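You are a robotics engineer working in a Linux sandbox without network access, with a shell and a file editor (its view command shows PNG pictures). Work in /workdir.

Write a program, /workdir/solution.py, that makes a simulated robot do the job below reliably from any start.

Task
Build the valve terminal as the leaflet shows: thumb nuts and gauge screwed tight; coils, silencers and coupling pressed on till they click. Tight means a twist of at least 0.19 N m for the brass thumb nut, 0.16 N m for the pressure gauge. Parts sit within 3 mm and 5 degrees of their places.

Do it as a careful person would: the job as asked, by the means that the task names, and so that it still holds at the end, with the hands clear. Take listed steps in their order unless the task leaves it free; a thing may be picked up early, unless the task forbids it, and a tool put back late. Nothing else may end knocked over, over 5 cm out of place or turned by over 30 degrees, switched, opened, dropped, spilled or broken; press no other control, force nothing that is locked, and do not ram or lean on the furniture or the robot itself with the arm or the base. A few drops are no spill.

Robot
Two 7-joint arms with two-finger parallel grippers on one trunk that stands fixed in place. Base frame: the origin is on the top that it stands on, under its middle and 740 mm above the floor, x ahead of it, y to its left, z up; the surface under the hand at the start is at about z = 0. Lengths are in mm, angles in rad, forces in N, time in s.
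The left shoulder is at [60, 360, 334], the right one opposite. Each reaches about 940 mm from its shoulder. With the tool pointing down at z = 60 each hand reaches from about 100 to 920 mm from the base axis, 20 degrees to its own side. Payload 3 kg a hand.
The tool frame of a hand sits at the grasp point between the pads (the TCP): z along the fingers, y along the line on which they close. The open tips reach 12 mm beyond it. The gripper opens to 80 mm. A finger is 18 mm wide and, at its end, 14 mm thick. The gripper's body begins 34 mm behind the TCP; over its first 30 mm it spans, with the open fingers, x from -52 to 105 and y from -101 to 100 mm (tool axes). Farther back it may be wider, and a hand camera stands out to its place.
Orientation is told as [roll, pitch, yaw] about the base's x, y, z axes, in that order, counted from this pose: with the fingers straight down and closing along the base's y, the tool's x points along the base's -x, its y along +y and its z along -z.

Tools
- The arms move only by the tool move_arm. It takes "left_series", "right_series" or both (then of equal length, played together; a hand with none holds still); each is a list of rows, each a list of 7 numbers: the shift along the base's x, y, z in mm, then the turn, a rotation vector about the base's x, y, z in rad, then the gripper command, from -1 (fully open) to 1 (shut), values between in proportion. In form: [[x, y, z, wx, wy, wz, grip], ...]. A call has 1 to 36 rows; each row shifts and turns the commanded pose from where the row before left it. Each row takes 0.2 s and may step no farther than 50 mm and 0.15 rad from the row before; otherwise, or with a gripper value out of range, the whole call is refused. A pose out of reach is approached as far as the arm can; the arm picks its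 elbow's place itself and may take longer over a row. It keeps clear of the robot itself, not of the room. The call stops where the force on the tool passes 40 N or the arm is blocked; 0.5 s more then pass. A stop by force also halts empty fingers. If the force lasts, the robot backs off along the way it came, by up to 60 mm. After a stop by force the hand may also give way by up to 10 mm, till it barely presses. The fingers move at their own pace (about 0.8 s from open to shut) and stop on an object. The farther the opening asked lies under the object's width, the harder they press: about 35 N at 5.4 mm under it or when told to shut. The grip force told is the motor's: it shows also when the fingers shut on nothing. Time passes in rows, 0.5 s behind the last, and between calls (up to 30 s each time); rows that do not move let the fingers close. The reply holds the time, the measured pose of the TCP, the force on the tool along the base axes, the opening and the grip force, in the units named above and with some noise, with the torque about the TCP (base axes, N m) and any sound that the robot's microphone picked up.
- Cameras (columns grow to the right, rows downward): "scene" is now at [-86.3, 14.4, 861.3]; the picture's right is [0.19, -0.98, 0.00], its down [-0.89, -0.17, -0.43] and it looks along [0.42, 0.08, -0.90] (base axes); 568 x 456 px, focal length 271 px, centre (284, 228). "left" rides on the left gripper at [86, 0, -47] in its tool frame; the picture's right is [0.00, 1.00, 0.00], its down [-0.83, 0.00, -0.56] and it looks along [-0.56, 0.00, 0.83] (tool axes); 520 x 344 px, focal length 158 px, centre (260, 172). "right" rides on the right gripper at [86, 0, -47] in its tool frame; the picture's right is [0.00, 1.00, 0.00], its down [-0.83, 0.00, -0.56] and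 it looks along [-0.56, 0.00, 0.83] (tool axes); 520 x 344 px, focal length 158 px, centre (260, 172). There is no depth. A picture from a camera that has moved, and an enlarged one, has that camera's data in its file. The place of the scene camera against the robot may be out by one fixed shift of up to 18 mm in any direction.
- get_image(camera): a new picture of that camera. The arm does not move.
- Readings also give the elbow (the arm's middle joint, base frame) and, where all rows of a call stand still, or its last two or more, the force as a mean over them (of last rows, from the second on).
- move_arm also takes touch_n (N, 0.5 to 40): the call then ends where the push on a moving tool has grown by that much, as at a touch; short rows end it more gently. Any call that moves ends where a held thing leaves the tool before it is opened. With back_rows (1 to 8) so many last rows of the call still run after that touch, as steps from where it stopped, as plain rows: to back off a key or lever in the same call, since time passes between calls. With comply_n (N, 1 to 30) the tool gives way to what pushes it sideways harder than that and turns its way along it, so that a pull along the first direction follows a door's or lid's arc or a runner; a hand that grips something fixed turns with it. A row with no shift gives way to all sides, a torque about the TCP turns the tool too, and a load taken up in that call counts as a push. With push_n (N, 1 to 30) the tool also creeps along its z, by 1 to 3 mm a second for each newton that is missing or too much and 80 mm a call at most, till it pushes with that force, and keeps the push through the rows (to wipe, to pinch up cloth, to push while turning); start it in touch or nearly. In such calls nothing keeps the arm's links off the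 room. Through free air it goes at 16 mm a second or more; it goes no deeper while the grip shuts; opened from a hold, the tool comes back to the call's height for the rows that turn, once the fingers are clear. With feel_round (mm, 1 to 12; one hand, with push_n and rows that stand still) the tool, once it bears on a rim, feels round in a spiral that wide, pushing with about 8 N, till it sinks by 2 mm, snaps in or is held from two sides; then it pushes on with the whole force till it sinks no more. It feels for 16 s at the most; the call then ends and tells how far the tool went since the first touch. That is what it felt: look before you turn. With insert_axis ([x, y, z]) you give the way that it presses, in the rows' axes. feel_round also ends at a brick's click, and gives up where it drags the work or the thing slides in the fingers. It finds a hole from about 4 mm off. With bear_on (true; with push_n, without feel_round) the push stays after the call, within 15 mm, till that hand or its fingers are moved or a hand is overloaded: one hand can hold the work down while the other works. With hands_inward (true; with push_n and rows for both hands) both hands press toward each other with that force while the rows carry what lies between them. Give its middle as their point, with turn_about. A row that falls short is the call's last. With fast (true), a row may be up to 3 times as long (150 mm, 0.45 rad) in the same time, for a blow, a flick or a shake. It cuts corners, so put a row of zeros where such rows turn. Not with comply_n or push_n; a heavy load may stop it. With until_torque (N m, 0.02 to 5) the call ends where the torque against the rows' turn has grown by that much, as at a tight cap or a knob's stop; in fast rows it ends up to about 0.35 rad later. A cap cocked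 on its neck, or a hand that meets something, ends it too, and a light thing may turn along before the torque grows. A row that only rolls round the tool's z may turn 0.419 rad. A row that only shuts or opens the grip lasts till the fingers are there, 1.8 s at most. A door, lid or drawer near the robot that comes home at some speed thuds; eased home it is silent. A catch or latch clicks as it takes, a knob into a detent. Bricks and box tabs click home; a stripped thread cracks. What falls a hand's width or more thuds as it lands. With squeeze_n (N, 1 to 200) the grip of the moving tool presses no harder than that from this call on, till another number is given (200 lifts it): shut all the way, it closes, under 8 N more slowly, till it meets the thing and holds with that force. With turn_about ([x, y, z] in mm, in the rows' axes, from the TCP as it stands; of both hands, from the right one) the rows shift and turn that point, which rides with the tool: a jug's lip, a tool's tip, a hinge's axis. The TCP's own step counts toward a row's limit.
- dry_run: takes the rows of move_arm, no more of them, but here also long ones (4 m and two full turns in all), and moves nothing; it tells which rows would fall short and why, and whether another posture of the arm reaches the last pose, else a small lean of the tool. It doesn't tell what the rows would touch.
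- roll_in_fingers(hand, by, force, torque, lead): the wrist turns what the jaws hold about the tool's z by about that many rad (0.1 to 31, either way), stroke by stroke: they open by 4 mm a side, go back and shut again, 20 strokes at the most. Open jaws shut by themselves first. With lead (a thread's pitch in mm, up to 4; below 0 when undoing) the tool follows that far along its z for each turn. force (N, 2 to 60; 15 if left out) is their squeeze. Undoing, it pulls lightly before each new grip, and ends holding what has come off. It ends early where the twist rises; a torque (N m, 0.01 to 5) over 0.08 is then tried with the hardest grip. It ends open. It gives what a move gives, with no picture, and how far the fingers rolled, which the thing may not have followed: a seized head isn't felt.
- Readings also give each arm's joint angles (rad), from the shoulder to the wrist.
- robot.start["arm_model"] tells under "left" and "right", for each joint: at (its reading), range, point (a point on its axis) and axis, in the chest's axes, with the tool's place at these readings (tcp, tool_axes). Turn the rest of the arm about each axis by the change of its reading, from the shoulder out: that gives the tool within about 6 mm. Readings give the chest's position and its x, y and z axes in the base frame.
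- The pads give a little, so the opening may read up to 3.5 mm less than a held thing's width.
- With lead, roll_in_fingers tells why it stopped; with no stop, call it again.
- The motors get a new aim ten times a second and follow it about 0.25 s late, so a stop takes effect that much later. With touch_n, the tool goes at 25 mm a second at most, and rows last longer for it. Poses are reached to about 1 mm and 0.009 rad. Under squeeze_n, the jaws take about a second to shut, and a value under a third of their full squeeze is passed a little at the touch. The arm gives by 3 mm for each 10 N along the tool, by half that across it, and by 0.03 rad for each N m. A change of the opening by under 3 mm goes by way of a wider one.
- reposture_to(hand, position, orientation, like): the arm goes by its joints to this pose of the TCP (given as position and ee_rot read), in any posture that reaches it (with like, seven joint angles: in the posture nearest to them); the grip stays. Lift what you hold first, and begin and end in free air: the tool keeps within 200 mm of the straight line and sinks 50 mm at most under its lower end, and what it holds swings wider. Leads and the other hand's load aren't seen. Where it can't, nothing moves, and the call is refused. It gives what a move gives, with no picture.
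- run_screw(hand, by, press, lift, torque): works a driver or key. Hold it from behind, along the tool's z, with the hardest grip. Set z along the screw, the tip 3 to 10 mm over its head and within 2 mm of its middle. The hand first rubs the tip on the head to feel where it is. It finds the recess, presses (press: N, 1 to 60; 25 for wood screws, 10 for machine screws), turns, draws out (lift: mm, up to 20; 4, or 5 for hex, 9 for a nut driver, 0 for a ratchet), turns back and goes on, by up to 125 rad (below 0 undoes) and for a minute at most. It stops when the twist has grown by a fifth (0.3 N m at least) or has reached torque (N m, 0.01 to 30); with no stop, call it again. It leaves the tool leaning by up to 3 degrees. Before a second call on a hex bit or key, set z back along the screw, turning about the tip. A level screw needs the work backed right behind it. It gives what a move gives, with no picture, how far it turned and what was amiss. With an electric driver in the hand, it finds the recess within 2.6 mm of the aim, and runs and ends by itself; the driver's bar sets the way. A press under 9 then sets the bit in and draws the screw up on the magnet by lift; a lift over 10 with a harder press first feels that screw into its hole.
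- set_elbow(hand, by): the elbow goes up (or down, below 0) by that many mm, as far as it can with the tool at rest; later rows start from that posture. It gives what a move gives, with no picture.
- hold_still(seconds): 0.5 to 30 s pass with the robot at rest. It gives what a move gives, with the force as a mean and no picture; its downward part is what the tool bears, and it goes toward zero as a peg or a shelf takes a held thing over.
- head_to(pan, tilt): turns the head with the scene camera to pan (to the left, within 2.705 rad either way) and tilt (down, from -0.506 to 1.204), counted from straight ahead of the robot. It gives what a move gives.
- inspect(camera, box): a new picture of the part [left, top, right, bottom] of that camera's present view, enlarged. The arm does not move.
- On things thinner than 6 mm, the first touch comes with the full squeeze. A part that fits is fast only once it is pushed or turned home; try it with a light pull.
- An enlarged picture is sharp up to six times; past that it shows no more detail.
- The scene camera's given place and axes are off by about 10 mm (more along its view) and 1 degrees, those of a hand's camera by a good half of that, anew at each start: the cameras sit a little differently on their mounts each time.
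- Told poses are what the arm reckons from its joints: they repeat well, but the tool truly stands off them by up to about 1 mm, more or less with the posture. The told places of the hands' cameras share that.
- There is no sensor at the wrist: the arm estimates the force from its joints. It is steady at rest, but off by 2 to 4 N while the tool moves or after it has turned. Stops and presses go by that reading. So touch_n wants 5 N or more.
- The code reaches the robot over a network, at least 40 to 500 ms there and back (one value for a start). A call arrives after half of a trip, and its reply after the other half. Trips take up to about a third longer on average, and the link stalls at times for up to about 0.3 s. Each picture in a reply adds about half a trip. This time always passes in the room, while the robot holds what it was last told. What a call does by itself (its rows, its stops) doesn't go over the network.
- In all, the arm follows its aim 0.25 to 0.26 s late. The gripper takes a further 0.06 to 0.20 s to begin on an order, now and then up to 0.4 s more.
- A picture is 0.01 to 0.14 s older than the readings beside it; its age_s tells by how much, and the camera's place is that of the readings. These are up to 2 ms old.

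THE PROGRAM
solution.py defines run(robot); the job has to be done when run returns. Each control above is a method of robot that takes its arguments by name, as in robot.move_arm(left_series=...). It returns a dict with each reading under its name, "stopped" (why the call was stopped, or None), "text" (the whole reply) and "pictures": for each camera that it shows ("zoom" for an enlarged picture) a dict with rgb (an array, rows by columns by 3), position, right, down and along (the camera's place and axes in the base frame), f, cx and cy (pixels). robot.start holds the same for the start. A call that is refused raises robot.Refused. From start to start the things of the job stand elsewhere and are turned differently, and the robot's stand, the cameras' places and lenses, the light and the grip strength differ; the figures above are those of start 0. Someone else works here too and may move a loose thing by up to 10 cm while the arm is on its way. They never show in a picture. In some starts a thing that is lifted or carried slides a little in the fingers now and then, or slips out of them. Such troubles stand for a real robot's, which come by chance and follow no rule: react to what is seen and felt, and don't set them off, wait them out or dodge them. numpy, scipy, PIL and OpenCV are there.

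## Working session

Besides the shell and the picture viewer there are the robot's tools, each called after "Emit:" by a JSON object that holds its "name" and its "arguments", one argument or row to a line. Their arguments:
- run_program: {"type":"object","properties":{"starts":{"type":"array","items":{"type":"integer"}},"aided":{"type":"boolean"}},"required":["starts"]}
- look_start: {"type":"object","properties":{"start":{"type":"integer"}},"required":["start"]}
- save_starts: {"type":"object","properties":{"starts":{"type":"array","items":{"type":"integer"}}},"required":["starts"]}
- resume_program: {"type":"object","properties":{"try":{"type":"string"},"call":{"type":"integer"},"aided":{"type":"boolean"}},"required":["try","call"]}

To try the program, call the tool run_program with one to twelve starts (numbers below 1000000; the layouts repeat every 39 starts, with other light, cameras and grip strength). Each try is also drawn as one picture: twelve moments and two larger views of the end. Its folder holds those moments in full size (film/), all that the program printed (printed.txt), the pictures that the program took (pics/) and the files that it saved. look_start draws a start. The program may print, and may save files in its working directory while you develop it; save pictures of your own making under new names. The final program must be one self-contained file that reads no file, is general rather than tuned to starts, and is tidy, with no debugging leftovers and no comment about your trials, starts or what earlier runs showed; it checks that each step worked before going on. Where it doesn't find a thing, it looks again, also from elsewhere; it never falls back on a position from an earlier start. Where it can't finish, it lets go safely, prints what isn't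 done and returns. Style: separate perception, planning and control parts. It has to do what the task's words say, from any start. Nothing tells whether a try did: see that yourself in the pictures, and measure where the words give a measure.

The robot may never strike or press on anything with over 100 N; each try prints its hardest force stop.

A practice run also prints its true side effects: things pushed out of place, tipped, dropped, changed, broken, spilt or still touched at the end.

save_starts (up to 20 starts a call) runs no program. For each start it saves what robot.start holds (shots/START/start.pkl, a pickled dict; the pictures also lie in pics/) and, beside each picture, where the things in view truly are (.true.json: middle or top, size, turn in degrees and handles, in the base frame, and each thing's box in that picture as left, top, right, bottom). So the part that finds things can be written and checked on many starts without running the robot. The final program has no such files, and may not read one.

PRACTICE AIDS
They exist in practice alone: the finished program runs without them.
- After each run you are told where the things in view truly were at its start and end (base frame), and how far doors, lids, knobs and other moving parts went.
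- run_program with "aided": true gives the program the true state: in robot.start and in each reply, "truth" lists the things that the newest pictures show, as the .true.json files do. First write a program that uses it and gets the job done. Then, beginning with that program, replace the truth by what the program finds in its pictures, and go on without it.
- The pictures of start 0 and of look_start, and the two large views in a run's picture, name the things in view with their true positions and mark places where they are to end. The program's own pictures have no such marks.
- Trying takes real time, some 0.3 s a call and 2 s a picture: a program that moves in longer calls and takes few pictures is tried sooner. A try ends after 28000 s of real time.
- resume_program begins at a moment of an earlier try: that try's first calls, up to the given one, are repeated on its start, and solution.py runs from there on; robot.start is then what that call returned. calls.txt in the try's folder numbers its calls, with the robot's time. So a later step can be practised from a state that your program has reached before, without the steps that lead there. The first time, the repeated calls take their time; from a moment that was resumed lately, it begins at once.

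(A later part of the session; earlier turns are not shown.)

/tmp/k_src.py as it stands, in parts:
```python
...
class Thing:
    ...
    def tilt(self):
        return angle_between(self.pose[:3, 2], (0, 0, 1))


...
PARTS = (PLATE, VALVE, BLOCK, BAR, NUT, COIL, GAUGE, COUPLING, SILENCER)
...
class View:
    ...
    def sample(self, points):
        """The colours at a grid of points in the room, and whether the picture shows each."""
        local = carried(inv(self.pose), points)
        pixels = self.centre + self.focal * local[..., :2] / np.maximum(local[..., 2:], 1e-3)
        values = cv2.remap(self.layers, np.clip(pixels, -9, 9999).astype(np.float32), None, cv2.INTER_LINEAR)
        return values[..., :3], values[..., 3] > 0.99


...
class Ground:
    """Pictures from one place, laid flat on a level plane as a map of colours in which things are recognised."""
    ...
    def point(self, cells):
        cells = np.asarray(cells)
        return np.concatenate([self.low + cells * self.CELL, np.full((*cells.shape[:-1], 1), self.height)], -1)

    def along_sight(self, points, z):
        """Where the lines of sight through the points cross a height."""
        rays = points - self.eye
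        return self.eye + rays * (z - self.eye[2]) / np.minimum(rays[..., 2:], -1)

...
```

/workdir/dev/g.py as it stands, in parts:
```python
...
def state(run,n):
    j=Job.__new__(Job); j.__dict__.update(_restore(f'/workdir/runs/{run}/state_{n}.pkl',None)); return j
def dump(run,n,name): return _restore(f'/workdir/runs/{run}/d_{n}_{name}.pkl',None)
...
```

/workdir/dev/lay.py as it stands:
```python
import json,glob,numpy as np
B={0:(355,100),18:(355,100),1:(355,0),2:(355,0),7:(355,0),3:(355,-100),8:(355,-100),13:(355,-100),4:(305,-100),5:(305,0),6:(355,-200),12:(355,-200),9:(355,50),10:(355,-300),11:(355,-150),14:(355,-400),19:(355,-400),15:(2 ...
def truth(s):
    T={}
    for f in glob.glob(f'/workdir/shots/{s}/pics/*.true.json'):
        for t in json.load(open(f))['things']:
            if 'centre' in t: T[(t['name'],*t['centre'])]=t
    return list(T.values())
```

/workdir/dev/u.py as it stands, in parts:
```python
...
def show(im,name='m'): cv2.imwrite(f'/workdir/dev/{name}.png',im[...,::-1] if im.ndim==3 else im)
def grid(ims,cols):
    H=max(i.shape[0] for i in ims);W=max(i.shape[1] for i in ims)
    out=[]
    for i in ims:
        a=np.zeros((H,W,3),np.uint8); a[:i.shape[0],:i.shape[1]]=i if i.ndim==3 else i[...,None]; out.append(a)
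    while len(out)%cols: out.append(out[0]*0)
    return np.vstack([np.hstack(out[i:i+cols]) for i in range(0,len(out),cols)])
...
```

```bash
cd /workdir && cat src/e_control.py; cat dev/x4.py; cat dev/k.py; cat dev/foot.py
```

```text
# ======================================================================================================================
# Control
# ======================================================================================================================

class Mishap(Exception):
    """Something did not go as it was meant to."""


class OutOfReach(Mishap):
    """An arm cannot get to a pose, though it touches nothing."""


class Camera:
    """One of the robot's cameras. Its correction leads from the pose that it tells to its true one."""

    def __init__(self, robot, name):
        picture = robot.start["pictures"][name]
        self.robot, self.name, self.correction = robot, name, np.eye(4)
        self.focal, self.centre = picture["f"], np.array([picture["cx"], picture["cy"]])
        self.size = np.array(np.shape(picture["rgb"])[1::-1])

    def views(self, told, points, zoom, screens):
        """Pictures, enlarged about so many times or more, that together show the points."""
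        local = carried(inv(told @ self.correction), points)
        pixels = np.clip(self.centre + self.focal * local[:, :2] / np.maximum(local[:, 2:], 1), 0, self.size)
        low, span = pixels.min(0), np.ptp(pixels, axis=0)
        counts = np.maximum(np.ceil(span * zoom / self.size), 1).astype(int)
        half = self.size * np.clip(np.max((span / counts + 4) / self.size), 1 / 6, 1) / 2
        views = []
        for index in np.ndindex(*counts):
            middle = np.clip(low + (np.array(index) + 0.5) * span / counts, half, self.size - half)
            reply = self.robot.inspect(camera=self.name, box=[round(x) for x in (*(middle - half), *(middle + half))])
            views.append(View(reply["pictures"]["zoom"], self.correction, screens))
        return views


class Arm:
    """One arm with its gripper and its camera."""

    NOTCH = np.array([1, 1, 1, 0.0087, 0.0087, 0.0087])  # the finest shifts and turns that the arm makes

    def __init__(self, robot, side):
        self.robot, self.side, self.links, self.camera = robot, side, Kinematics(side), Camera(robot, side)
        self.read(robot.start)
        self.mount = inv(self.tool) @ camera_pose(robot.start["pictures"][side])
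        self.aim, self.asked, self.grasp = self.tool, 80.0, None

    @property
    def load(self):
        return self.grasp.load if self.grasp else None

    def read(self, reply):
        turn = Rotation.from_euler("xyz", reply[self.side + "_ee_rot"]).as_rotvec()
        self.tool = pose(reply[self.side + "_position"], turn) @ tool_pose((0, 0, 0), 0)
        self.joints, self.opening = np.array(reply[self.side + "_joint angles"]), reply[self.side + "_opening"]
        return reply

    def look(self, points, zoom=1.0):
        screens = [(fingers(self.opening) + HAND_BODY[:1], self.tool)]
        return self.camera.views(self.tool @ self.mount, points, zoom, screens)

    def rows(self, tools, openings=()):
        """The rows that lead through the poses, rounded as the robot does, but so that the errors don't add up."""
        totals = np.cumsum([np.concatenate(difference(a, b)) for a, b in zip([self.aim, *tools], tools)], 0)
        steps = np.diff(np.c_[totals[:, :3].round(1), totals[:, 3:].round(3)], axis=0, prepend=0)
        return np.c_[steps, 1 - np.r_[openings, [self.asked] * (len(tools) - len(openings))] / 40].tolist()

    def play(self, tools, openings=(), **options):
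        """One call of move_arm. Its rows count from the commanded pose, which lies within a notch of the tool."""
        reply = self.read(self.robot.move_arm(**{self.side + "_series": self.rows(tools, openings)}, **options))
        slack = np.clip(np.concatenate(difference(self.tool, tools[-1])), -self.NOTCH, self.NOTCH)
        self.aim = self.tool if reply["stopped"] else moved(self.tool, slack[:3], slack[3:])
        return reply

    def follow(self, tools, **options):
        """Goes through closely spaced poses."""
        while tools:
            tools = [each for a, b in zip([self.aim, *tools], tools) for each in between(a, b, 49, 0.147)]
            chunk, tools = tools[:36], tools[36:]
            reply = self.play(chunk, **options)
            shift, turn = difference(self.tool, chunk[-1])
            self.check(reply["stopped"])
            if norm(shift) > 12 or norm(turn) > 0.06:
                raise OutOfReach(f"the {self.side} arm fell short of {chunk[-1][:3, 3].round()}")

    def check(self, stopped):
        if stopped:
            raise Mishap(f"the {self.side} arm was stopped: {stopped}")

    def move(self, *goals):
        """Goes straight through poses in free air, leaning the tool where the arm needs that."""
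        tools = through(self.aim, goals, 30)
        traced = self.links.trace(self.joints, tools, self.load)
        self.follow(traced.tools if traced else tools)

    def settle(self, goal, point=(0, 0, 0), **options):
        """Goes to a pose, then notch by notch till a point in the tool's frame is as near to its place as can be."""
        self.follow(between(self.aim, goal, 4 if options else 25), **options)
        for _ in range(3):
            notches = np.r_[carried(goal, point) - carried(self.tool, point), difference(self.tool, goal)[1]] / self.NOTCH
            steps = np.where(np.abs(notches) > 0.64, np.round(notches) + 0.15 * np.sign(notches), 0) * self.NOTCH
            if not steps.any():
                break
            self.follow([moved(self.tool, steps[:3], steps[3:])], **options)

    def lower(self, goal):
        """Goes to a pose slowly, stopping at a touch."""
        self.settle(goal, touch_n=8)

    def rise(self, height=CLEAR_HEIGHT):
        """Goes straight up, gently at first, till it clears a height or as far as it can."""
        goal = lifted(self.aim, self.load, height)
        way = goal[2, 3] - self.aim[2, 3]
        if way > 8:
            with contextlib.suppress(OutOfReach):
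                self.move(*(raised(self.aim, step) for step in (4, 15) if step < way), goal)

    def grip(self, opening):
        """Opens or shuts the fingers. A stop by force halts them, so they are told again after one."""
        self.asked = min(opening, 80.0)
        for _ in range(3):
            if not self.play([self.aim])["stopped"]:
                break

    def holds(self):
        return self.grasp is not None and -3.5 < self.opening - self.grasp.width < 2.5

    def take(self, grasp):
        self.grip(0)
        self.grasp = grasp
        if not self.holds():
            raise Mishap(f"the fingers closed to {self.opening} mm instead of {grasp.width} mm")

    def release(self, opening):
        self.grasp = None
        self.grip(opening)

    def press(self, force, seconds, **options):
        """Presses straight down with a force, creeping on till it meets something. Tells whether it clicked."""
        text = self.play([self.aim] * min(int(seconds / 0.2) + 1, 36), push_n=force, insert_axis=[0, 0, -1], **options)["text"]
        return any(line.startswith("heard") and ("snap" in line or "click" in line) for line in text.splitlines())

    def rolled(self, angle, sink=0.0, pace=0.41):
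        count = int(abs(angle) / pace) + 1
        return [moved(self.aim, (0, 0, -sink * k / count), (0, 0, angle * k / count)) for k in range(1, count + 1)]

    def screw(self, angle, torque, pace=0.41):
        """Turns what the fingers hold down its thread. Gives how far it turned, and whether the torque stopped it."""
        before = heading_of(self.tool)
        stopped = self.play(self.rolled(-angle, angle / (2 * PI) * THREAD_PITCH, pace), until_torque=torque)["stopped"]
        if stopped and "torque" not in stopped:
            self.check(stopped)
        return angle / 2 + wrapped(before - heading_of(self.tool) - angle / 2), bool(stopped)

    def regrip(self, goal, opening):
        """Opens the fingers, turns the tool back to a pose against the way of screwing, and shuts them again."""
        tools = [self.aim, *self.rolled(wrapped(heading_of(goal) - heading_of(self.aim) - 2) + 2), goal]
        self.check(self.play([*tools, goal], [opening] * len(tools))["stopped"])

    def reaches(self, tools):
        samples = [tools[k] for k in np.unique(np.linspace(0, len(tools) - 1, 36).round().astype(int))]
        try:
            return "every row is in reach" in self.robot.dry_run(**{self.side + "_series": self.rows(samples)})["text"]
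        except self.robot.Refused:
            return False

    def swing(self, goal, room, then):
        """Goes to a pose by rows, if there is a free way from the present posture. Tells whether it did."""
        ways = routes(self.links, self.joints, self.tool, goal, then, room, max(self.opening, self.asked), self.load)
        for tools, onward in itertools.islice(ways, 3):
            if self.reaches(tools + onward):
                with contextlib.suppress(OutOfReach):
                    self.follow(tools)
                    return True
                break
        return False

    def reposture(self, joints, room):
        """Goes to a posture by the joints, if there is a free way. Tells whether it did."""
        for _ in range(2):
            way = joint_route(self.links, self.joints, joints, room, self.opening, self.load)
            if not way:
                break
            with contextlib.suppress(self.robot.Refused):
                for posture in way:
                    tool = self.links.chain(posture)[0] @ tool_pose((0, 0, 0), 0)
                    angles = Rotation.from_matrix(tool[:3, :3]).as_euler("xyz")
                    reply = self.read(self.robot.reposture_to(hand=self.side, position=tool[:3, 3].tolist(),
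                                                              orientation=angles.tolist(), like=posture.tolist()))
                    self.aim = self.tool
                    self.check(reply["stopped"])
                return True
        return False

    def gets_to(self, goal, room, then=()):
        """Tries to go to a pose in free air, in a posture from which it gets on through the poses that come then."""
        self.rise()
        nearby = abs(self.links.polar(goal)[1] - self.links.polar(self.tool)[1]) < 1.6
        if nearby and lowest(self.tool, self.load) > CLEAR_HEIGHT - 12 and self.swing(goal, room, then):
            return True
        return any(self.reposture(joints, room) and self.swing(goal, room, then)
                   for joints in itertools.islice(self.links.arrivals(self.joints, goal, then, self.load), 4))

    def travel(self, goal, room, then):
        if not self.gets_to(goal, room, then):
            raise OutOfReach(f"the {self.side} arm finds no way to {goal[:3, 3].round()}")

    def park(self, room):
        self.rise()
        if not self.reposture(PARKED, room):
            self.travel(self.links.chain(PARKED)[0], room, ())
def experiment(robot):
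    j=Job(robot); j.persist(j.prepare)
    def missing(): return {p.name:sum(s.part is p for s in STEPS)-sum(t.kind is p for t in j.bench.loose) for p in PARTS if sum(s.part is p for s in STEPS)!=sum(t.kind is p for t in j.bench.loose)}
    print('MISSING',missing(),'t',robot.t); robot.limit=robot.t+130
    try:
        for _ in j.search():
            if max(missing().values(),default=0)<=0: break
    finally:
        print('MISSING',missing(),'t',robot.t); print('STOCK',' '.join(_d(t) for t in j.bench.loose))
        with open('state_0.pkl','wb') as f: _Pickler(f).dump(j.__dict__)
"""kinematic dry test: python k.py layouts..."""
import sys,glob,time,pickle,collections
_s=''.join(open(f).read().rstrip('\n')+'\n\n\n' for f in sorted(glob.glob('/workdir/src/[a-f]_*.py')))
open('/tmp/k_src.py','w').write(_s); exec(compile(_s,'/tmp/k_src.py','exec'))
import lay
def _t(T): return f'[{T[0,3]:.0f},{T[1,3]:.0f},{T[2,3]:.0f} h{np.degrees(wrapped(heading_of(T))):.0f} l{-np.degrees(np.arctan2(T[2,0],-T[2,2])):.0f}]'
class Fake:
    class Refused(Exception): pass
    def __init__(s,n):
        s.start=pickle.load(open(f'/workdir/shots/{n}/start.pkl','rb')); s.K={h:Kinematics(h) for h in SIDES}
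        s.q={h:np.array(s.start[h+'_joint angles']) for h in SIDES}; s.o={h:80. for h in SIDES}; s.t=0; s.c=collections.Counter()
        s.T={h:pose(s.start[h+'_position'],Rotation.from_euler('xyz',s.start[h+'_ee_rot']).as_rotvec())@tool_pose((0,0,0),0) for h in SIDES}; s.w=0
    def reply(s,text=''):
        r={'stopped':None,'text':text}
        for h in SIDES:
            T=s.T[h]; r.update({h+'_position':T[:3,3].tolist(),h+'_ee_rot':Rotation.from_matrix((T@tool_pose((0,0,0),0))[:3,:3]).as_euler('xyz'),h+'_joint angles':s.q[h],h+'_opening':s.o[h]})
        return r
    def go(s,h,rows):
        q,T=s.q[h],s.T[h]
        for r in rows:
            for G in between(T,moved(T,r[:3],r[3:6])):
                n=s.K[h].solve(q,G)
                if n is None: return q,T,False
                q,T=n,G
        return q,T,True
    def move_arm(s,**k):
        h='left' if 'left_series' in k else 'right'; rows=k[h+'_series']
        assert len(rows)<=36 and max(norm(r[:3]) for r in rows)<=50
        s.q[h],s.T[h],ok=s.go(h,rows); s.o[h]=(1-rows[-1][6])*40 or s.w; s.t+=.2*len(rows)+.7
        return s.reply()
    def dry_run(s,**k):
        h='left' if 'left_series' in k else 'right'
        return s.reply('every row is in reach' if s.go(h,k[h+'_series'])[2] else 'no')
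    def reposture_to(s,hand,position,orientation,like):
        G=pose(position,Rotation.from_euler('xyz',orientation).as_rotvec())@tool_pose((0,0,0),0)
        q=np.array(like); a,b=s.T[hand][:3,3],G[:3,3]; sw=np.array([s.K[hand].chain(x)[0][:3,3] for x in np.linspace(s.q[hand],q,12)])
        d=unit(b-a); off=sw-a; off=off-np.clip(off@d,0,norm(b-a))[:,None]*d
        if norm(off,axis=1).max()>200 or sw[:,2].min()<min(a[2],b[2])-50: s.c['refused']+=1; raise s.Refused()
        s.q[hand],s.T[hand]=q,G; s.t+=2.5; s.c['rep']+=1
        return s.reply()
def test(n,V=False):
    R=Fake(n); j=Job(R); M=pose((*lay.B[n],0)); t0=time.process_time()
    for arm in j.arms.values():
        arm.rise(308); arm.move(drawn_in(arm.links,arm.aim,420)); arm.park(Room([Thing(UNSEEN, pose())]))
    room=Room([Thing(SURROUNDINGS,M),usual_leaflet(M)]); cal={}
    for arm in sorted(j.arms.values(),key=lambda a:a.links.polar(M)[0]):
        cal[arm.side]=sum(arm.gets_to(t,room) for t in calibration_poses(arm.links,M)); arm.park(room)
    j.bench=b=Bench({h:M for h in cal if cal[h]>=3}); j.planner=Planner(b); b.fixed.append(usual_leaflet(M)); b.seen[:]=True
    for t in lay.truth(n):
        k=next((p for p in PARTS if p.name.split()[-1]==t['name'].split()[-1]),None)
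        if k and not any(norm(o.middle[:2]-t['centre'][:2])<8 for o in b.loose):
            P=pose((*t['centre'][:2],10*(k is PLATE)),(0,0,np.radians(t['yaw']+90)))
            if t['tilt']>30: P=P@k.rests[1]
            b.loose.append(Thing(k,P))
    Arm.look=lambda *a,**k:[]
    def stock(s,v,p,close=False):
        f=[t for t in s.loose if norm(t.middle[:2]-p.mean(0)[:2])<100]
        for t in f: t.match=1
        return f
    Bench.take_stock=stock
    G=globals(); G['fit_pose']=lambda v,t,*a,**k:Thing(t.kind,t.pose); G['fit_load']=lambda v,t,l:l; G['fit_seated']=lambda v,t,o:t
    def take(s,g): R.w=g.width; s.grip(0); s.grasp=g
    Arm.take=take
    Job.insert=lambda s,step:s.arm.follow([raised(s.arm.aim,step.part.thread-step.part.entry-5)])
    Job.run_down=lambda s,step,st,gap:(s.arm.screw(st.angle,1),s.arm.regrip(st.tool,st.opening)); Job.tighten=lambda *a:True
    Job.search=lambda s:iter([0])
    def sd(s,f=Job.set_down):
        R.c['setdown']+=1; f(s); t=b.loose[-1]; r=min(t.kind.rests,key=lambda r:norm(r[2,:3]-t.pose[2,:3]))
        A=t.pose@inv(r); b.loose[-1]=Thing(t.kind,pose((*A[:2,3],0),(0,0,bearing(A[:3,0])))@r)
    j.set_down=lambda:sd(j)
    worst=(0,'')
    for work,step in j.agenda:
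        if work==PUT_ON and not any(t.kind is step.part for t in b.loose): continue
        R.w=step.part.widths[1]; t=time.process_time(); side=j.arm and j.arm.side
        try: j.persist(j.put_on,step) if work==PUT_ON else j.persist(j.screw,step,True)
        except LookupError as e:
            print('   FAIL',work,step.part.name,e,[t.middle.round() for t in b.loose if t.kind is step.part]); b.seated.append(Thing(step.part,M@step.seat))
            if j.arm: j.arm.grasp=None
        worst=max(worst,(round(time.process_time()-t,1),step.part.name)); R.c['swap']+=side!=j.arm.side
        if V: print(work,step.part.name,j.arm.side,_t(j.arm.tool),j.arm.joints.round(1),f'{time.process_time()-t:.1f}')
    j.persist(j.withdraw)
    print(n,lay.B[n],cal,f't{R.t:.0f} cpu{time.process_time()-t0:.0f}',worst,dict(R.c),flush=True)
if __name__=='__main__':
    for n in sys.argv[1:]:
        if n!='v': test(int(n),'v' in sys.argv)

# ---- dev footer ----
import sys as _sys, time as _time, pickle as _pickle, traceback as _tb, os as _os
np.set_printoptions(precision=3, suppress=True, linewidth=200)
def _d(t):
    if t is None: return 'None'
    return f'{t.kind.name.split()[-1]}({t.pose[0,3]:.1f},{t.pose[1,3]:.1f},{t.pose[2,3]:.1f} y{np.degrees(bearing(t.pose[:3,0])):.1f} t{np.degrees(t.tilt()):.1f} m{t.match:.2f})'
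def _t(T):
    return 'None' if T is None else f'[{T[0,3]:.1f},{T[1,3]:.1f},{T[2,3]:.1f} h{np.degrees(wrapped(heading_of(T))):.0f} l{-np.degrees(np.arctan2(T[2,0],-T[2,2])):.0f}]'
class _Proxy:
    def __init__(s, r, n=0): s._r, s.n, s.start, s.Refused, s.t, s.truth = r, n, r.start, r.Refused, 0, None
    limit, h = 1e9, 'right'
    def __getattr__(s, name):
        if name.startswith('_'): raise AttributeError(name)
        f = getattr(s._r, name)
        def g(**k):
            s.n += 1
            opts = {a: (len(b) if a.endswith('series') else np.round(b, 2).tolist() if isinstance(b, (list, float)) else b) for a, b in k.items() if a != 'insert_axis'}
            try: r = f(**k)
            except s.Refused as e:
                print(f'  #{s.n} {name} {opts} REFUSED {e}', flush=True); s.n -= 1; raise
            s.t = r.get('time_s', s.t)
            if s.t > s.limit: raise SystemError('dev limit')
            if r.get('truth'): s.truth = r['truth']
            h = s.h = k.get('hand') or ('left' if 'left_series' in k else 'right' if 'right_series' in k else s.h)
            if name == 'dry_run': print(f'  #{s.n} dry', 'ok' if 'every row' in r['text'] else r['text'][:330].replace('\n', ' '), flush=True)
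            elif h + '_position' in r and name != 'head_to':
                extra = [l for l in r['text'].split('\n') if not l.startswith(('left_', 'right_', 'chest', 'head pan', 'time_s', 'left joints', 'right joints', 'stops so'))]
                print(f'  #{s.n} t{s.t:.0f}', '' if name == 'move_arm' else name, str(opts).replace("'", '').replace('_series', ''), r[h + '_position'], r[h + '_ee_rot'], 'F', r[h + '_force'], 'T', r[h + '_wrist_torque'][2], 'o', r[h + '_opening'], 'q', np.round(r[h + '_joint angles'], 1).tolist() if name != 'move_arm' or len(k[h + '_series']) > 8 else '', *extra, flush=True)
            else: print(f'  #{s.n} {name}', *opts.values(), flush=True)
            return r
        return g
def _wrap(owner, name, show):
    f = owner[name] if isinstance(owner, dict) else getattr(owner, name)
    def g(*a, **k):
        t = _time.process_time(); r = f(*a, **k); t = _time.process_time() - t
        if not (name in ('plan', 'drag') and not a[-2 if name == 'plan' else -1]): print(f'{name}:', show(r, *a), f'cpu{t:.1f}' if t > .5 else '', flush=True); return r
    owner.__setitem__(name, g) if isinstance(owner, dict) else setattr(owner, name, g)
_wrap(Bench, 'take_stock', lambda r, *a: _dump('stock', *a) + ' '.join(_d(t) for t in r))
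_wrap(Planner, 'plan', lambda r, s, step, things, *a: f'{step.part.name} of {len(things)}: ' + (f'{r.side} cost {r.cost:.1f} {_d(r.thing)} {_t(r.pick.tool)} w{r.grasp.width} o{r.pick.opening} c{r.pick.cost:.1f}' if r else 'None'))
def _true(kind, p):
    T = [t for t in (_R[0].truth or []) if 'centre' in t and kind.name.split()[-1] in t['name']]
    if not T: return ''
    t = min(T, key=lambda t: norm(np.array(t['centre']) - p))
    return f"TRUE-est {np.round(np.array(t['centre']) - p, 1)} y{t['yaw']} t{t['tilt']}"
_wrap(globals(), 'fit_load', lambda r, v, t, l: _dump('load', v, t, l) + f'{_d(l)} -> {_d(r)} ' + _true(l.kind, carried(t, r.middle)))
_wrap(globals(), 'calibrate', lambda r, v, *a: f'{np.r_[difference(np.eye(4), r[0])]} {r[1][:2,3]} {bearing(r[1][:3,0]):.4f} agree {r[2]:.2f}/{len(v)}')
_wrap(globals(), 'find_manifold', lambda r, *a: _d(r))
_wrap(globals(), 'find_leaflet', lambda r, *a: _d(r))
_wrap(globals(), 'fit_seated', lambda r, v, t, o: _dump('seated', v, t, o) + f'{_d(t)} -> {_d(r)} ' + _true(t.kind, t.middle))
_wrap(Planner, 'drag', lambda r, *a: f'{r.side} {_t(r.pick.tool)} {r.drag}' if r else 'None')
_wrap(Planner, 'stroke', lambda r, *a: f'{r.side} {_t(r.tool)} o{r.opening} a{r.angle:.1f} c{r.cost:.1f}' if r else 'None')
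_fit = fit_pose
def fit_pose(*a, **k):
    r = _fit(*a, **k); who = _sys._getframe(1).f_code.co_name
    if who not in ('best_fit', '<listcomp>', 'fit_load', 'fit_seated'): print(f'fit[{who}]: {_d(a[1])} -> {_d(r)}', _dump(who, a, k, r), _true(r.kind, r.middle), flush=True)
    return r
class _Pickler(_pickle.Pickler):
    def persistent_id(s, o):
        if isinstance(o, _Proxy): return 'robot'
        if isinstance(o, (Kind, type)):
            for n, v in globals().items():
                if v is o: return n
    def reducer_override(s, o):
        return (View, o._args) if isinstance(o, View) else NotImplemented
_vi = View.__init__
def _v(s, *a): _vi(s, *a); s._args = a
View.__init__ = _v
_R, LIMIT = [None], 260
def _dump(name, *a):
    if not _R[0]: return ''
    with open(f'd_{_R[0].n}_{name}.pkl', 'wb') as f: _Pickler(f).dump(a)
    return ''
def _restore(path, robot):
    class U(_pickle.Unpickler):
        def persistent_load(s, n): return robot if n == 'robot' else globals()[n]
    return U(open(path, 'rb')).load()
_persist = Job.persist
def _p(s, action, *a):
    if not s.bench or action.__name__ == '<lambda>': return _persist(s, action, *a)
    print(f'== {action.__name__} {len(s.bench.seated)} {a[0].part.name if a and isinstance(a[0], Step) else ""} call {s.robot.n} t{s.robot.t:.0f}', flush=True)
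    with open(f'state_{s.robot.n}.pkl', 'wb') as f: _Pickler(f).dump(s.__dict__)
    s.robot.limit = s.robot.t + LIMIT if s.robot.t else 1e9
    return _persist(s, action, *a)
Job.persist = _p
_run = run
def run(robot):
    out = _sys.stdout; _sys.stdout = open('out.txt', 'w'); t = _time.time()
    robot = _R[0] = _Proxy(robot, RESUME[1] if RESUME else 0); robot.t = robot.start.get('time_s', 0)
    if RESUME:
        def init(s, r):
            s.__dict__.update(_restore(f'/workdir/runs/{RESUME[0]}/state_{RESUME[1]}.pkl', r))
        Job.__init__, Job.prepare = init, lambda s: True
    try: (globals().get('experiment') or _run)(robot)
    except Exception: print(_tb.format_exc()); print(_tb.format_exc()[-600:], file=out)
    print(f'END t{robot.t:.0f} real {_time.time() - t:.0f} cpu {_time.process_time():.0f}', flush=True)
    _sys.stdout = out
```

```bash
cd /workdir && sed -n 286,340p src/d_planning.py; cat dev/lay.py dev/g.py; for d in runs/019_start*; do echo "== $d"; grep -h "MISSING" $d/out.txt; done
```

```text
        ways = (route(arm, start, goal, turn, bulge, rise, turning)
                for rise in (0, 130) for bulge in (0, -70, 70, -150, 150) for turning in TURNINGS)
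        for tools in itertools.islice((way for way in ways if room.is_free(way[:-1], opening, load)), 4):
            traced = arm.trace(joints, tools, load, then)
            if traced and awkwardness(traced.postures[len(tools) - 1]) < tolerable and room.is_free(
                    [leaned for tool, leaned in zip(tools[:-1], traced.tools) if leaned is not tool], opening, load, 4):
                yield traced.tools[:len(tools)], traced.tools[len(tools):]


def joint_route(arm, start, end, room, opening, load):
    """Postures through which the joints can go evenly from one posture to another. None if no free way is found.

    Branches are grown at random from both ends until two of them can be joined.
    """
    ends = [arm.chain(joints)[0] for joints in (start, end)]
    floor = min(70, *(lowest(tool, load) - 1 for tool in ends))
    margin = np.clip(min(room.clearance(tool, opening, load) for tool in ends) - 2, 0, 12)
    reach, tall = max(560, *(arm.polar(tool)[0] + 30 for tool in ends)), room.near(arm.shoulder, 1000, 100)

    def is_free(joints):
        tool, (_, _, shoulder, elbow, wrist, _, _), _ = arm.chain(joints)
        if lowest(tool, load) < floor or arm.polar(tool)[0] > reach or tool[2, 3] > 650 or min(elbow[2], wrist[2]) < 150:
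            return False
        solids, frame = rod(shoulder, elbow, 70)
        return (gaps(solids, carried(inv(frame) @ tool, extent(load))).min() > 0
                and room.near(tool[:3, 3], 330, floor - 15).clearance(tool, opening, load) > margin
                and tall.gap(*rod(elbow, wrist, 70)) > 0)

    def steps(a, b, size):
        return list(np.linspace(a, b, int(np.abs(b - a).max() / size) + 2)[1:])

    def joined(a, b):
        postures = steps(a, b, 0.06 if floor == 70 else 0.015)
        return all(map(is_free, postures[::-5] + postures))

    def nearest(tree, joints):
        return min(tree, key=lambda branch: norm(branch[-1] - joints))

    trees = [[start]], [[end]]
    for attempt in range(400):
        target = RANDOM.uniform(JOINT_LOW + 0.15, JOINT_HIGH - 0.15) if attempt else start
        branch = nearest(trees[attempt % 2], target)
        tip = branch[-1] + unit(target - branch[-1]) * RANDOM.uniform(0.2, 1)
        if joined(branch[-1], tip):
            trees[attempt % 2].append(branch + [tip])
            first, second = (nearest(tree, tip) for tree in trees)
            if joined(first[-1], second[-1]):
                way, rest = [start], first[1:] + second[::-1]
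                while rest:
                    skip = next(k for k in reversed(range(len(rest))) if k == 0 or joined(way[-1], rest[k]))
                    way, rest = way + steps(way[-1], rest[skip], 1.0), rest[skip + 1:]
                return way[1:]
    return None


import json,glob,numpy as np
B={0:(355,100),18:(355,100),1:(355,0),2:(355,0),7:(355,0),3:(355,-100),8:(355,-100),13:(355,-100),4:(305,-100),5:(305,0),6:(355,-200),12:(355,-200),9:(355,50),10:(355,-300),11:(355,-150),14:(355,-400),19:(355,-400),15:(255,-150),16:(305,-50),17:(355,-50)}
def truth(s):
    T={}
    for f in glob.glob(f'/workdir/shots/{s}/pics/*.true.json'):
        for t in json.load(open(f))['things']:
            if 'centre' in t: T[(t['name'],*t['centre'])]=t
    return list(T.values())
import sys,glob,time
_s=''.join(open(f).read().rstrip('\n')+'\n\n\n' for f in sorted(glob.glob('/workdir/src/[a-f]_*.py')))+open('/workdir/dev/foot.py').read()
open('/tmp/g_src.py','w').write(_s)
exec(compile(_s,'/tmp/g_src.py','exec'))
def state(run,n):
    j=Job.__new__(Job); j.__dict__.update(_restore(f'/workdir/runs/{run}/state_{n}.pkl',None)); return j
def dump(run,n,name): return _restore(f'/workdir/runs/{run}/d_{n}_{name}.pkl',None)
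__all__=[k for k in dict(globals()) if not k.startswith('__')]
== runs/019_start39
MISSING {} t 93.5
MISSING {} t 93.5
== runs/019_start40
MISSING {'silencer': 1} t 85.4
MISSING {'solenoid valve': -1, 'hose coupling': -1} t 104.7
== runs/019_start41
MISSING {'silencer': 1} t 111.3
MISSING {'pressure gauge': -2} t 135.6
== runs/019_start43
MISSING {} t 80.9
MISSING {} t 80.9
== runs/019_start44
MISSING {'silencer': 1} t 96.2
MISSING {} t 120.6
== runs/019_start45
MISSING {'solenoid valve': 1, 'silencer': -1} t 98.3
MISSING {'silencer': -1} t 173.1
== runs/019_start46
MISSING {} t 82.8
MISSING {} t 82.8
== runs/019_start47
MISSING {'hose coupling': 1} t 91.9
MISSING {'solenoid valve': -1, 'valve coil': -1, 'pressure gauge': -1, 'silencer': -2} t 154.0
== runs/019_start48
MISSING {'valve coil': 1} t 91.5
MISSING {'solenoid valve': -1, 'silencer': -5} t 219.6
== runs/019_start49
MISSING {'clamp bar': 1, 'pressure gauge': 1} t 94.5
MISSING {'silencer': -1} t 224.0
== runs/019_start50
MISSING {'thumb nut': 1} t 87.2
MISSING {'solenoid valve': 1, 'thumb nut': 1, 'valve coil': -1, 'pressure gauge': -2, 'hose coupling': -1, 'silencer': -1} t 222.1
== runs/019_start51
MISSING {'thumb nut': 1, 'hose coupling': 1, 'silencer': 1} t 87.4
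MISSING {'solenoid valve': -1, 'pressure gauge': -1, 'silencer': -1} t 190.4
```

```bash
cd /workdir/dev && export OMP_NUM_THREADS=1 OPENBLAS_NUM_THREADS=1 && cat > t30.py <<'E'
from g import *
import lay,glob,re
for s in (39,40,41,43,44,45,46,47,48,49,50,51):
    j=state(f'019_start{s}',0); T=lay.truth(s-39); b=j.bench
    extra=[t for t in b.loose if not any(norm(t.middle[:2]-x['centre'][:2])<14 and x['name'].split()[-1]==t.kind.name.split()[-1] for x in T)]
    miss=[x for x in T if any(x['name'].split()[-1]==p.name.split()[-1] for p in PARTS) and not any(norm(t.middle[:2]-x['centre'][:2])<14 and x['name'].split()[-1]==t.kind.name.split()[-1] for t in b.loose)]
    print(s,b.frame[:2,3].round(),'EXTRA',' '.join(f'{t.kind.name.split()[-1]}({t.middle[0]:.0f},{t.middle[1]:.0f} t{np.degrees(t.tilt()):.0f} m{t.match:.1f})' for t in extra))
    print('    MISS',[(x['name'],np.round(x['centre']).tolist(),x['tilt']) for x in miss])
E
python t30.py
```

```text
39 [355. 100.] EXTRA cap(430,620 t0 m0.8) cap(356,623 t0 m0.5) coupling(323,-203 t0 m0.9) holder(272,-171 t0 m1.0) silencer(480,-267 t0 m0.7)
    MISS []
40 [355.  -0.] EXTRA coupling(256,74 t90 m0.5) silencer(310,187 t90 m0.5) valve(241,119 t0 m0.5) cap(354,515 t0 m0.8) cap(428,513 t0 m0.8) cap(280,517 t0 m0.8) coupling(182,-25 t0 m0.9) holder(271,-269 t0 m1.0)
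    MISS []
41 [356.   1.] EXTRA gauge(258,-176 t90 m0.6) gauge(270,-208 t90 m0.9) silencer(458,-46 t0 m0.7) silencer(285,192 t90 m0.6) cap(427,514 t0 m0.8) cap(354,516 t0 m0.8) cap(280,517 t0 m0.8) coupling(172,2 t0 m0.9) holder(273,-269 t0 m1.0)
    MISS [('silencer', [303.0, -311.0, 23.0], 0)]
43 [ 305. -100.] EXTRA cap(377,411 t0 m0.8) cap(304,412 t0 m0.8) cap(230,414 t0 m0.8) coupling(157,-272 t0 m0.9) holder(222,-373 t0 m1.0) silencer(193,20 t0 m0.6)
    MISS []
44 [304.  -1.] EXTRA silencer(234,183 t90 m0.6) block(230,433 t0 m0.9) cap(304,514 t0 m0.8) coupling(331,-248 t0 m0.9) holder(219,-271 t0 m1.0)
    MISS []
45 [ 354. -200.] EXTRA silencer(178,-94 t0 m0.6) silencer(604,-422 t90 m0.4) coupling(218,-380 t0 m0.9) cap(428,314 t0 m0.8) cap(354,315 t0 m0.8) cap(280,315 t0 m0.8) holder(270,-472 t0 m1.0)
    MISS []
46 [354.  -0.] EXTRA cap(425,512 t0 m0.8) cap(352,514 t0 m0.8) cap(278,516 t0 m0.8) coupling(425,-295 t0 m0.9) holder(271,-270 t0 m1.0) silencer(86,-204 t0 m0.8)
    MISS []
47 [ 355. -101.] EXTRA coupling(252,-60 t90 m0.5) holder(271,-372 t0 m1.0) silencer(245,-147 t90 m0.4) silencer(262,-68 t90 m0.6) gauge(229,-68 t90 m0.5) valve(401,-181 t90 m0.1) coil(250,-61 t90 m0.1) silencer(296,148 t0 m0.5) cap(427,409 t0 m0.8) cap(354,411 t0 m0.8) cap(280,412 t0 m0.8)
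    MISS []
48 [356.  50.] EXTRA coil(240,496 t0 m0.8) cap(359,563 t0 m0.8) cap(281,566 t0 m0.8) silencer(272,363 t90 m0.5) silencer(267,425 t0 m0.4) silencer(300,425 t0 m0.4) coupling(517,-221 t0 m0.9) silencer(368,-59 t90 m0.6) thing(458,406 t0 m0.0) silencer(297,303 t0 m0.5) holder(272,-222 t0 m1.0) valve(174,41 t0 m0.1) cap(427,566 t0 m0.8)
    MISS []
49 [ 355. -300.] EXTRA silencer(415,-6 t90 m0.5) gauge(441,-284 t180 m0.6) bar(137,-570 t0 m1.0) holder(271,-572 t0 m1.0) cap(433,215 t0 m0.8) cap(357,215 t0 m0.8) cap(281,214 t0 m0.8) coupling(476,-618 t0 m0.8)
    MISS [('pressure gauge', [226.0, -651.0, 17.0], 0)]
50 [ 355. -151.] EXTRA gauge(252,-514 t90 m0.7) coupling(241,-391 t0 m0.7) holder(272,-361 t0 m0.9) silencer(285,-504 t90 m0.6) holder(269,-422 t0 m0.4) silencer(198,-174 t0 m0.8) gauge(244,-37 t90 m0.0) coupling(255,-69 t90 m0.2) coil(266,-332 t90 m0.3) cap(428,357 t0 m0.8) cap(356,358 t0 m0.8) cap(282,360 t0 m0.8)
    MISS [('solenoid valve', [233.0, -48.0, 26.0], 0)]
51 [ 354. -200.] EXTRA nut(55,-487 t0 m1.0) coupling(341,-675 t0 m0.9) holder(269,-470 t0 m1.0) gauge(409,-189 t90 m0.5) valve(538,-278 t90 m0.8) silencer(282,39 t90 m0.5) cap(426,309 t0 m0.8) cap(353,310 t0 m0.8) cap(279,311 t0 m0.8)
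    MISS []
```

```bash
cd /workdir && grep -v "^  #" runs/019_start49/out.txt | cut -c1-420 | tail -16; grep -v "^  #" runs/019_start47/out.txt | cut -c1-420 | tail -8; cat dev/pics.py; ls runs/019_start47/*.pkl
```

```text
take_stock: plate(285.9,-102.7,10.0 y-179.1 t0.0 m0.84) block(386.8,-111.6,0.0 y154.3 t0.0 m0.90) coil(432.8,-333.9,0.0 y69.1 t0.0 m0.83) coil(441.4,-281.5,0.0 y85.5 t0.0 m0.80) silencer(182.9,-275.3,0.0 y-169.3 t0.0 m0.84) silencer(309.5,-114.7,9.0 y173.3 t90.0 m0.45) cpu4.9
take_stock: coil(432.6,-333.1,0.0 y92.1 t0.0 m0.84) coil(440.6,-281.2,0.0 y92.3 t0.0 m0.80) cpu1.5
take_stock: block(386.0,-111.3,0.0 y153.1 t0.0 m0.95) coil(431.6,-334.2,0.0 y110.7 t0.0 m0.87) coil(439.5,-281.2,0.0 y121.7 t0.0 m0.81) valve(407.7,0.4,0.0 y31.6 t0.0 m0.71) cpu1.2
take_stock: plate(284.6,-103.2,10.0 y-178.0 t0.0 m0.88) plate(281.6,-49.9,10.0 y166.8 t0.0 m0.89) block(385.3,-111.5,0.0 y152.6 t0.0 m0.96) coil(440.4,-281.0,0.0 y135.5 t0.0 m0.84) coil(431.4,-333.0,0.0 y95.7 t0.0 m0.86) silencer(182.9,-274.7,0.0 y52.2 t0.0 m0.73) cpu6.2
take_stock: bar(137.2,-569.6,0.0 y81.4 t0.0 m0.95) holder(270.8,-571.9,0.0 y89.6 t0.0 m0.95) cpu2.0
take_stock: block(386.0,-111.5,0.0 y152.1 t0.0 m0.96) coil(433.7,-333.7,0.0 y125.5 t0.0 m0.84) coil(441.3,-281.8,0.0 y153.1 t0.0 m0.81) cpu1.5
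take_stock: nut(446.8,-531.8,0.0 y-146.3 t0.0 m0.98) coil(441.4,-282.2,0.0 y85.7 t0.0 m0.89) coil(433.8,-335.4,0.0 y98.0 t0.0 m0.91) silencer(184.3,-277.2,0.0 y136.8 t0.0 m0.96) silencer(492.2,-513.8,0.0 y103.5 t0.0 m0.89) cpu7.4
take_stock: nut(524.9,-572.8,0.0 y138.8 t0.0 m0.95) silencer(492.6,-512.7,0.0 y-155.4 t0.0 m0.83) cpu1.2
take_stock: block(386.3,-111.4,0.0 y153.6 t0.0 m1.01) coil(440.7,-281.2,0.0 y118.3 t0.0 m0.91) valve(408.0,-0.3,0.0 y31.8 t0.0 m0.72) cpu1.8
take_stock:  
take_stock:  cpu0.6
take_stock: block(386.1,-111.5,0.0 y152.5 t0.0 m0.96) nut(446.1,-531.5,0.0 y168.2 t0.0 m0.93) gauge(441.1,-283.7,33.0 y1.8 t180.0 m0.56) coil(433.3,-334.1,0.0 y147.9 t0.0 m0.74) cpu2.7
take_stock: block(385.5,-111.5,0.0 y152.1 t0.0 m0.97) valve(407.7,-0.1,0.0 y29.1 t0.0 m0.81) coil(427.2,-278.7,12.3 y6.6 t90.0 m0.68) silencer(402.3,-25.0,9.0 y55.8 t90.0 m0.53) cpu1.4
MISSING {'silencer': -1} t 224.0
STOCK block(385.5,-111.5,0.0 y152.1 t0.0 m0.97) valve(407.7,-0.1,0.0 y29.1 t0.0 m0.81) coil(427.2,-278.7,12.3 y6.6 t90.0 m0.68) silencer(402.3,-25.0,9.0 y55.8 t90.0 m0.53) nut(446.1,-531.5,0.0 y168.2 t0.0 m0.93) gauge(441.1,-283.7,33.0 y1.8 t180.0 m0.56) coil(433.3,-334.1,0.0 y147.9 t0.0 m0.74) nut(524.9,-572.8,0.0 y138.8 t0.0 m0.95) silencer(492.6,-512.7,0.0 y-155.4 t0.0 m0.83) silencer(184.3,-277.2,0.0 y136.8 t0.0 
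END t224 real 300 cpu 52
take_stock: nut(215.3,-359.4,0.0 y81.0 t0.0 m0.98) valve(426.9,-180.8,40.0 y90.7 t90.0 m0.56) nut(221.0,29.0,12.3 y-36.3 t90.0 m0.47) valve(421.6,-80.0,0.0 y142.8 t0.0 m0.45) coil(227.0,5.1,12.3 y-75.0 t90.0 m0.58) coil(252.7,-73.7,12.3 y102.9 t90.0 m0.57) valve(226.4,-60.4,0.0 y73.4 t0.0 m0.73) silencer(243.4,-89.2,9.0 y77.2 t90.0 m0.42) cpu4.0
take_stock: coil(443.4,70.7,0.0 y87.8 t0.0 m0.92) bar(470.3,-275.0,0.0 y92.3 t0.0 m0.95) cpu0.8
take_stock: plate(281.1,98.4,10.0 y-179.8 t0.0 m0.85) coil(226.2,8.3,0.0 y62.5 t0.0 m0.74) valve(227.0,-60.1,0.0 y72.1 t0.0 m0.62) gauge(213.0,-69.6,46.0 y7.1 t90.0 m0.48) silencer(231.8,-151.1,0.0 y-159.3 t0.0 m0.63) thing(431.7,-99.5,0.0 y0.0 t0.0 m0.00) cpu6.5
take_stock: coil(492.5,198.4,0.0 y79.0 t0.0 m0.89) cpu0.8
take_stock: nut(413.5,-172.2,0.0 y128.5 t0.0 m0.98) valve(422.1,-80.9,0.0 y140.4 t0.0 m0.59) bar(472.2,-276.2,0.0 y92.7 t0.0 m0.87) coupling(269.0,-60.4,8.5 y178.5 t90.0 m0.48) holder(270.8,-372.4,0.0 y89.3 t0.0 m1.00) silencer(266.1,-139.4,37.0 y-161.1 t90.0 m0.43) silencer(263.7,-90.7,37.0 y94.2 t90.0 m0.61) silencer(145.8,-92.0,0.0 y168.3 t0.0 m0.79) cpu5.3
MISSING {'solenoid valve': -1, 'valve coil': -1, 'pressure gauge': -1, 'silencer': -2} t 154.0
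STOCK nut(413.5,-172.2,0.0 y128.5 t0.0 m0.98) valve(422.1,-80.9,0.0 y140.4 t0.0 m0.59) bar(472.2,-276.2,0.0 y92.7 t0.0 m0.87) coupling(269.0,-60.4,8.5 y178.5 t90.0 m0.48) holder(270.8,-372.4,0.0 y89.3 t0.0 m1.00) silencer(266.1,-139.4,37.0 y-161.1 t90.0 m0.43) silencer(263.7,-90.7,37.0 y94.2 t90.0 m0.61) silencer(145.8,-92.0,0.0 y168.3 t0.0 m0.79) coil(492.5,198.4,0.0 y79.0 t0.0 m0.89) plate(281.1,98.4,10.0 y-179.8 t
END t154 real 221 cpu 38
import sys,glob
from u import *
def picfiles(run):
    run=sorted(glob.glob(f'/workdir/runs/{run}'))[0]
    ns=[int(l.split()[0]) for l in open(run+'/calls.txt') if l.split()[-1] in('inspect','get_image')]
    fs=sorted([f for f in glob.glob(run+'/pics/*.png') if '/000_' not in f],key=lambda f:int(f.split('/')[-1].split('_')[0]))
    return dict(zip(ns[len(ns)-len(fs):],fs))
if __name__=='__main__':
    F=picfiles(sys.argv[1]); ims=[]
    for n in sys.argv[2:]:
        im=cv2.imread(F[int(n)])[...,::-1].copy(); cv2.putText(im,n,(3,16),0,.6,(255,0,0),2); ims.append(im)
    show(grid(ims,min(3,len(ims))))
runs/019_start47/d_103_stock.pkl
runs/019_start47/d_109_stock.pkl
runs/019_start47/d_115_stock.pkl
runs/019_start47/d_121_stock.pkl
runs/019_start47/d_74_stock.pkl
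runs/019_start47/d_85_stock.pkl
runs/019_start47/d_91_stock.pkl
runs/019_start47/d_97_stock.pkl
runs/019_start47/state_0.pkl
```

```bash
cd /workdir/dev && export OMP_NUM_THREADS=1 OPENBLAS_NUM_THREADS=1 && cat u.py | head -30; cat > t31.py <<'E'
from g import *
from u import show,grid
import glob,sys
run=sys.argv[1]
ns=sorted(int(f.split('_')[-2]) for f in glob.glob(f'/workdir/runs/{run}/d_*_stock.pkl'))
if len(sys.argv)>2: ns=[int(x) for x in sys.argv[2:]]
ims=[]
for n in ns[:9]:
    b,views,pts=dump(run,n,'stock')[:3]
    G=Ground(views,pts.min(0),pts.max(0)); P=G.point(np.moveaxis(np.indices(G.shape),0,-1)); im=np.zeros((*G.shape,3),np.float32)
    for v in views:
        c,s=v.sample(P); im[s]=c[s]
    im=np.ascontiguousarray(np.clip(im*140,0,255).astype(np.uint8))
    for p,s in zip(b.spots,b.seen):
        c=((p[:2]-G.low)/G.CELL).astype(int)
        if not s: cv2.circle(im,(int(c[1]),int(c[0])),3,(255,0,0),-1)
    for t in b.loose:
        c=((G.along_sight(t.middle,0)[:2]-G.low)/G.CELL).astype(int)
        cv2.circle(im,(int(c[1]),int(c[0])),3,(255,0,255),-1)
    im=np.ascontiguousarray(im[::-1,::-1]); 
    if len(ns)>1: im=cv2.resize(im,(420,420))
    cv2.putText(im,f'{n} {G.eye.round()}',(3,16),0,.5,(0,255,0),1); ims.append(im)
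show(grid(ims,min(3,len(ims))))
E
python t31.py 019_start49
```

```text
import pickle,cv2,numpy as np,glob
from scipy.spatial.transform import Rotation as Rot
from scipy.optimize import least_squares
np.set_printoptions(precision=3,suppress=True,linewidth=170)
def load(n):
    return pickle.load(open(sorted(glob.glob(f'/workdir/runs/{n}*'))[0]+'/log.pkl','rb'))
def axes(p): return np.array([p['right'],p['down'],p['along']]).T
def proj(p,P):
    v=(np.asarray(P,float)-p['position'])@axes(p)
    return np.stack([p['cx']+p['f']*v[...,0]/v[...,2]-0.5,p['cy']+p['f']*v[...,1]/v[...,2]-0.5],-1)
def ray(p,uv):
    uv=np.asarray(uv,float)
    return np.stack([(uv[...,0]+0.5-p['cx'])/p['f'],(uv[...,1]+0.5-p['cy'])/p['f'],np.ones(uv.shape[:-1])],-1)@axes(p).T
def onz(p,uv,z):
    d=ray(p,uv); return p['position']+d*((z-p['position'][2])/d[...,2:3])
def ortho(p,c,half,z,res):
    xs=c[0]+half[0]-np.arange(0,2*half[0],res); ys=c[1]+half[1]-np.arange(0,2*half[1],res)
    X,Y=np.meshgrid(xs,ys,indexing='ij'); uv=proj(p,np.stack([X,Y,X*0+z],-1)).astype(np.float32)
    return cv2.remap(p['rgb'],uv[...,0],uv[...,1],cv2.INTER_CUBIC)
def show(im,name='m'): cv2.imwrite(f'/workdir/dev/{name}.png',im[...,::-1] if im.ndim==3 else im)
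def grid(ims,cols):
    H=max(i.shape[0] for i in ims);W=max(i.shape[1] for i in ims)
    out=[]
    for i in ims:
        a=np.zeros((H,W,3),np.uint8); a[:i.shape[0],:i.shape[1]]=i if i.ndim==3 else i[...,None]; out.append(a)
    while len(out)%cols: out.append(out[0]*0)
    return np.vstack([np.hstack(out[i:i+cols]) for i in range(0,len(out),cols)])
def cam(p,e,dz=0):
    A=axes(p); q=dict(p); A2=A@Rot.from_rotvec(e[3:6]).as_matrix()
    q['position']=p['position']+A@e[:3]+[0,0,dz]; q['right'],q['down'],q['along']=A2.T; return q
```

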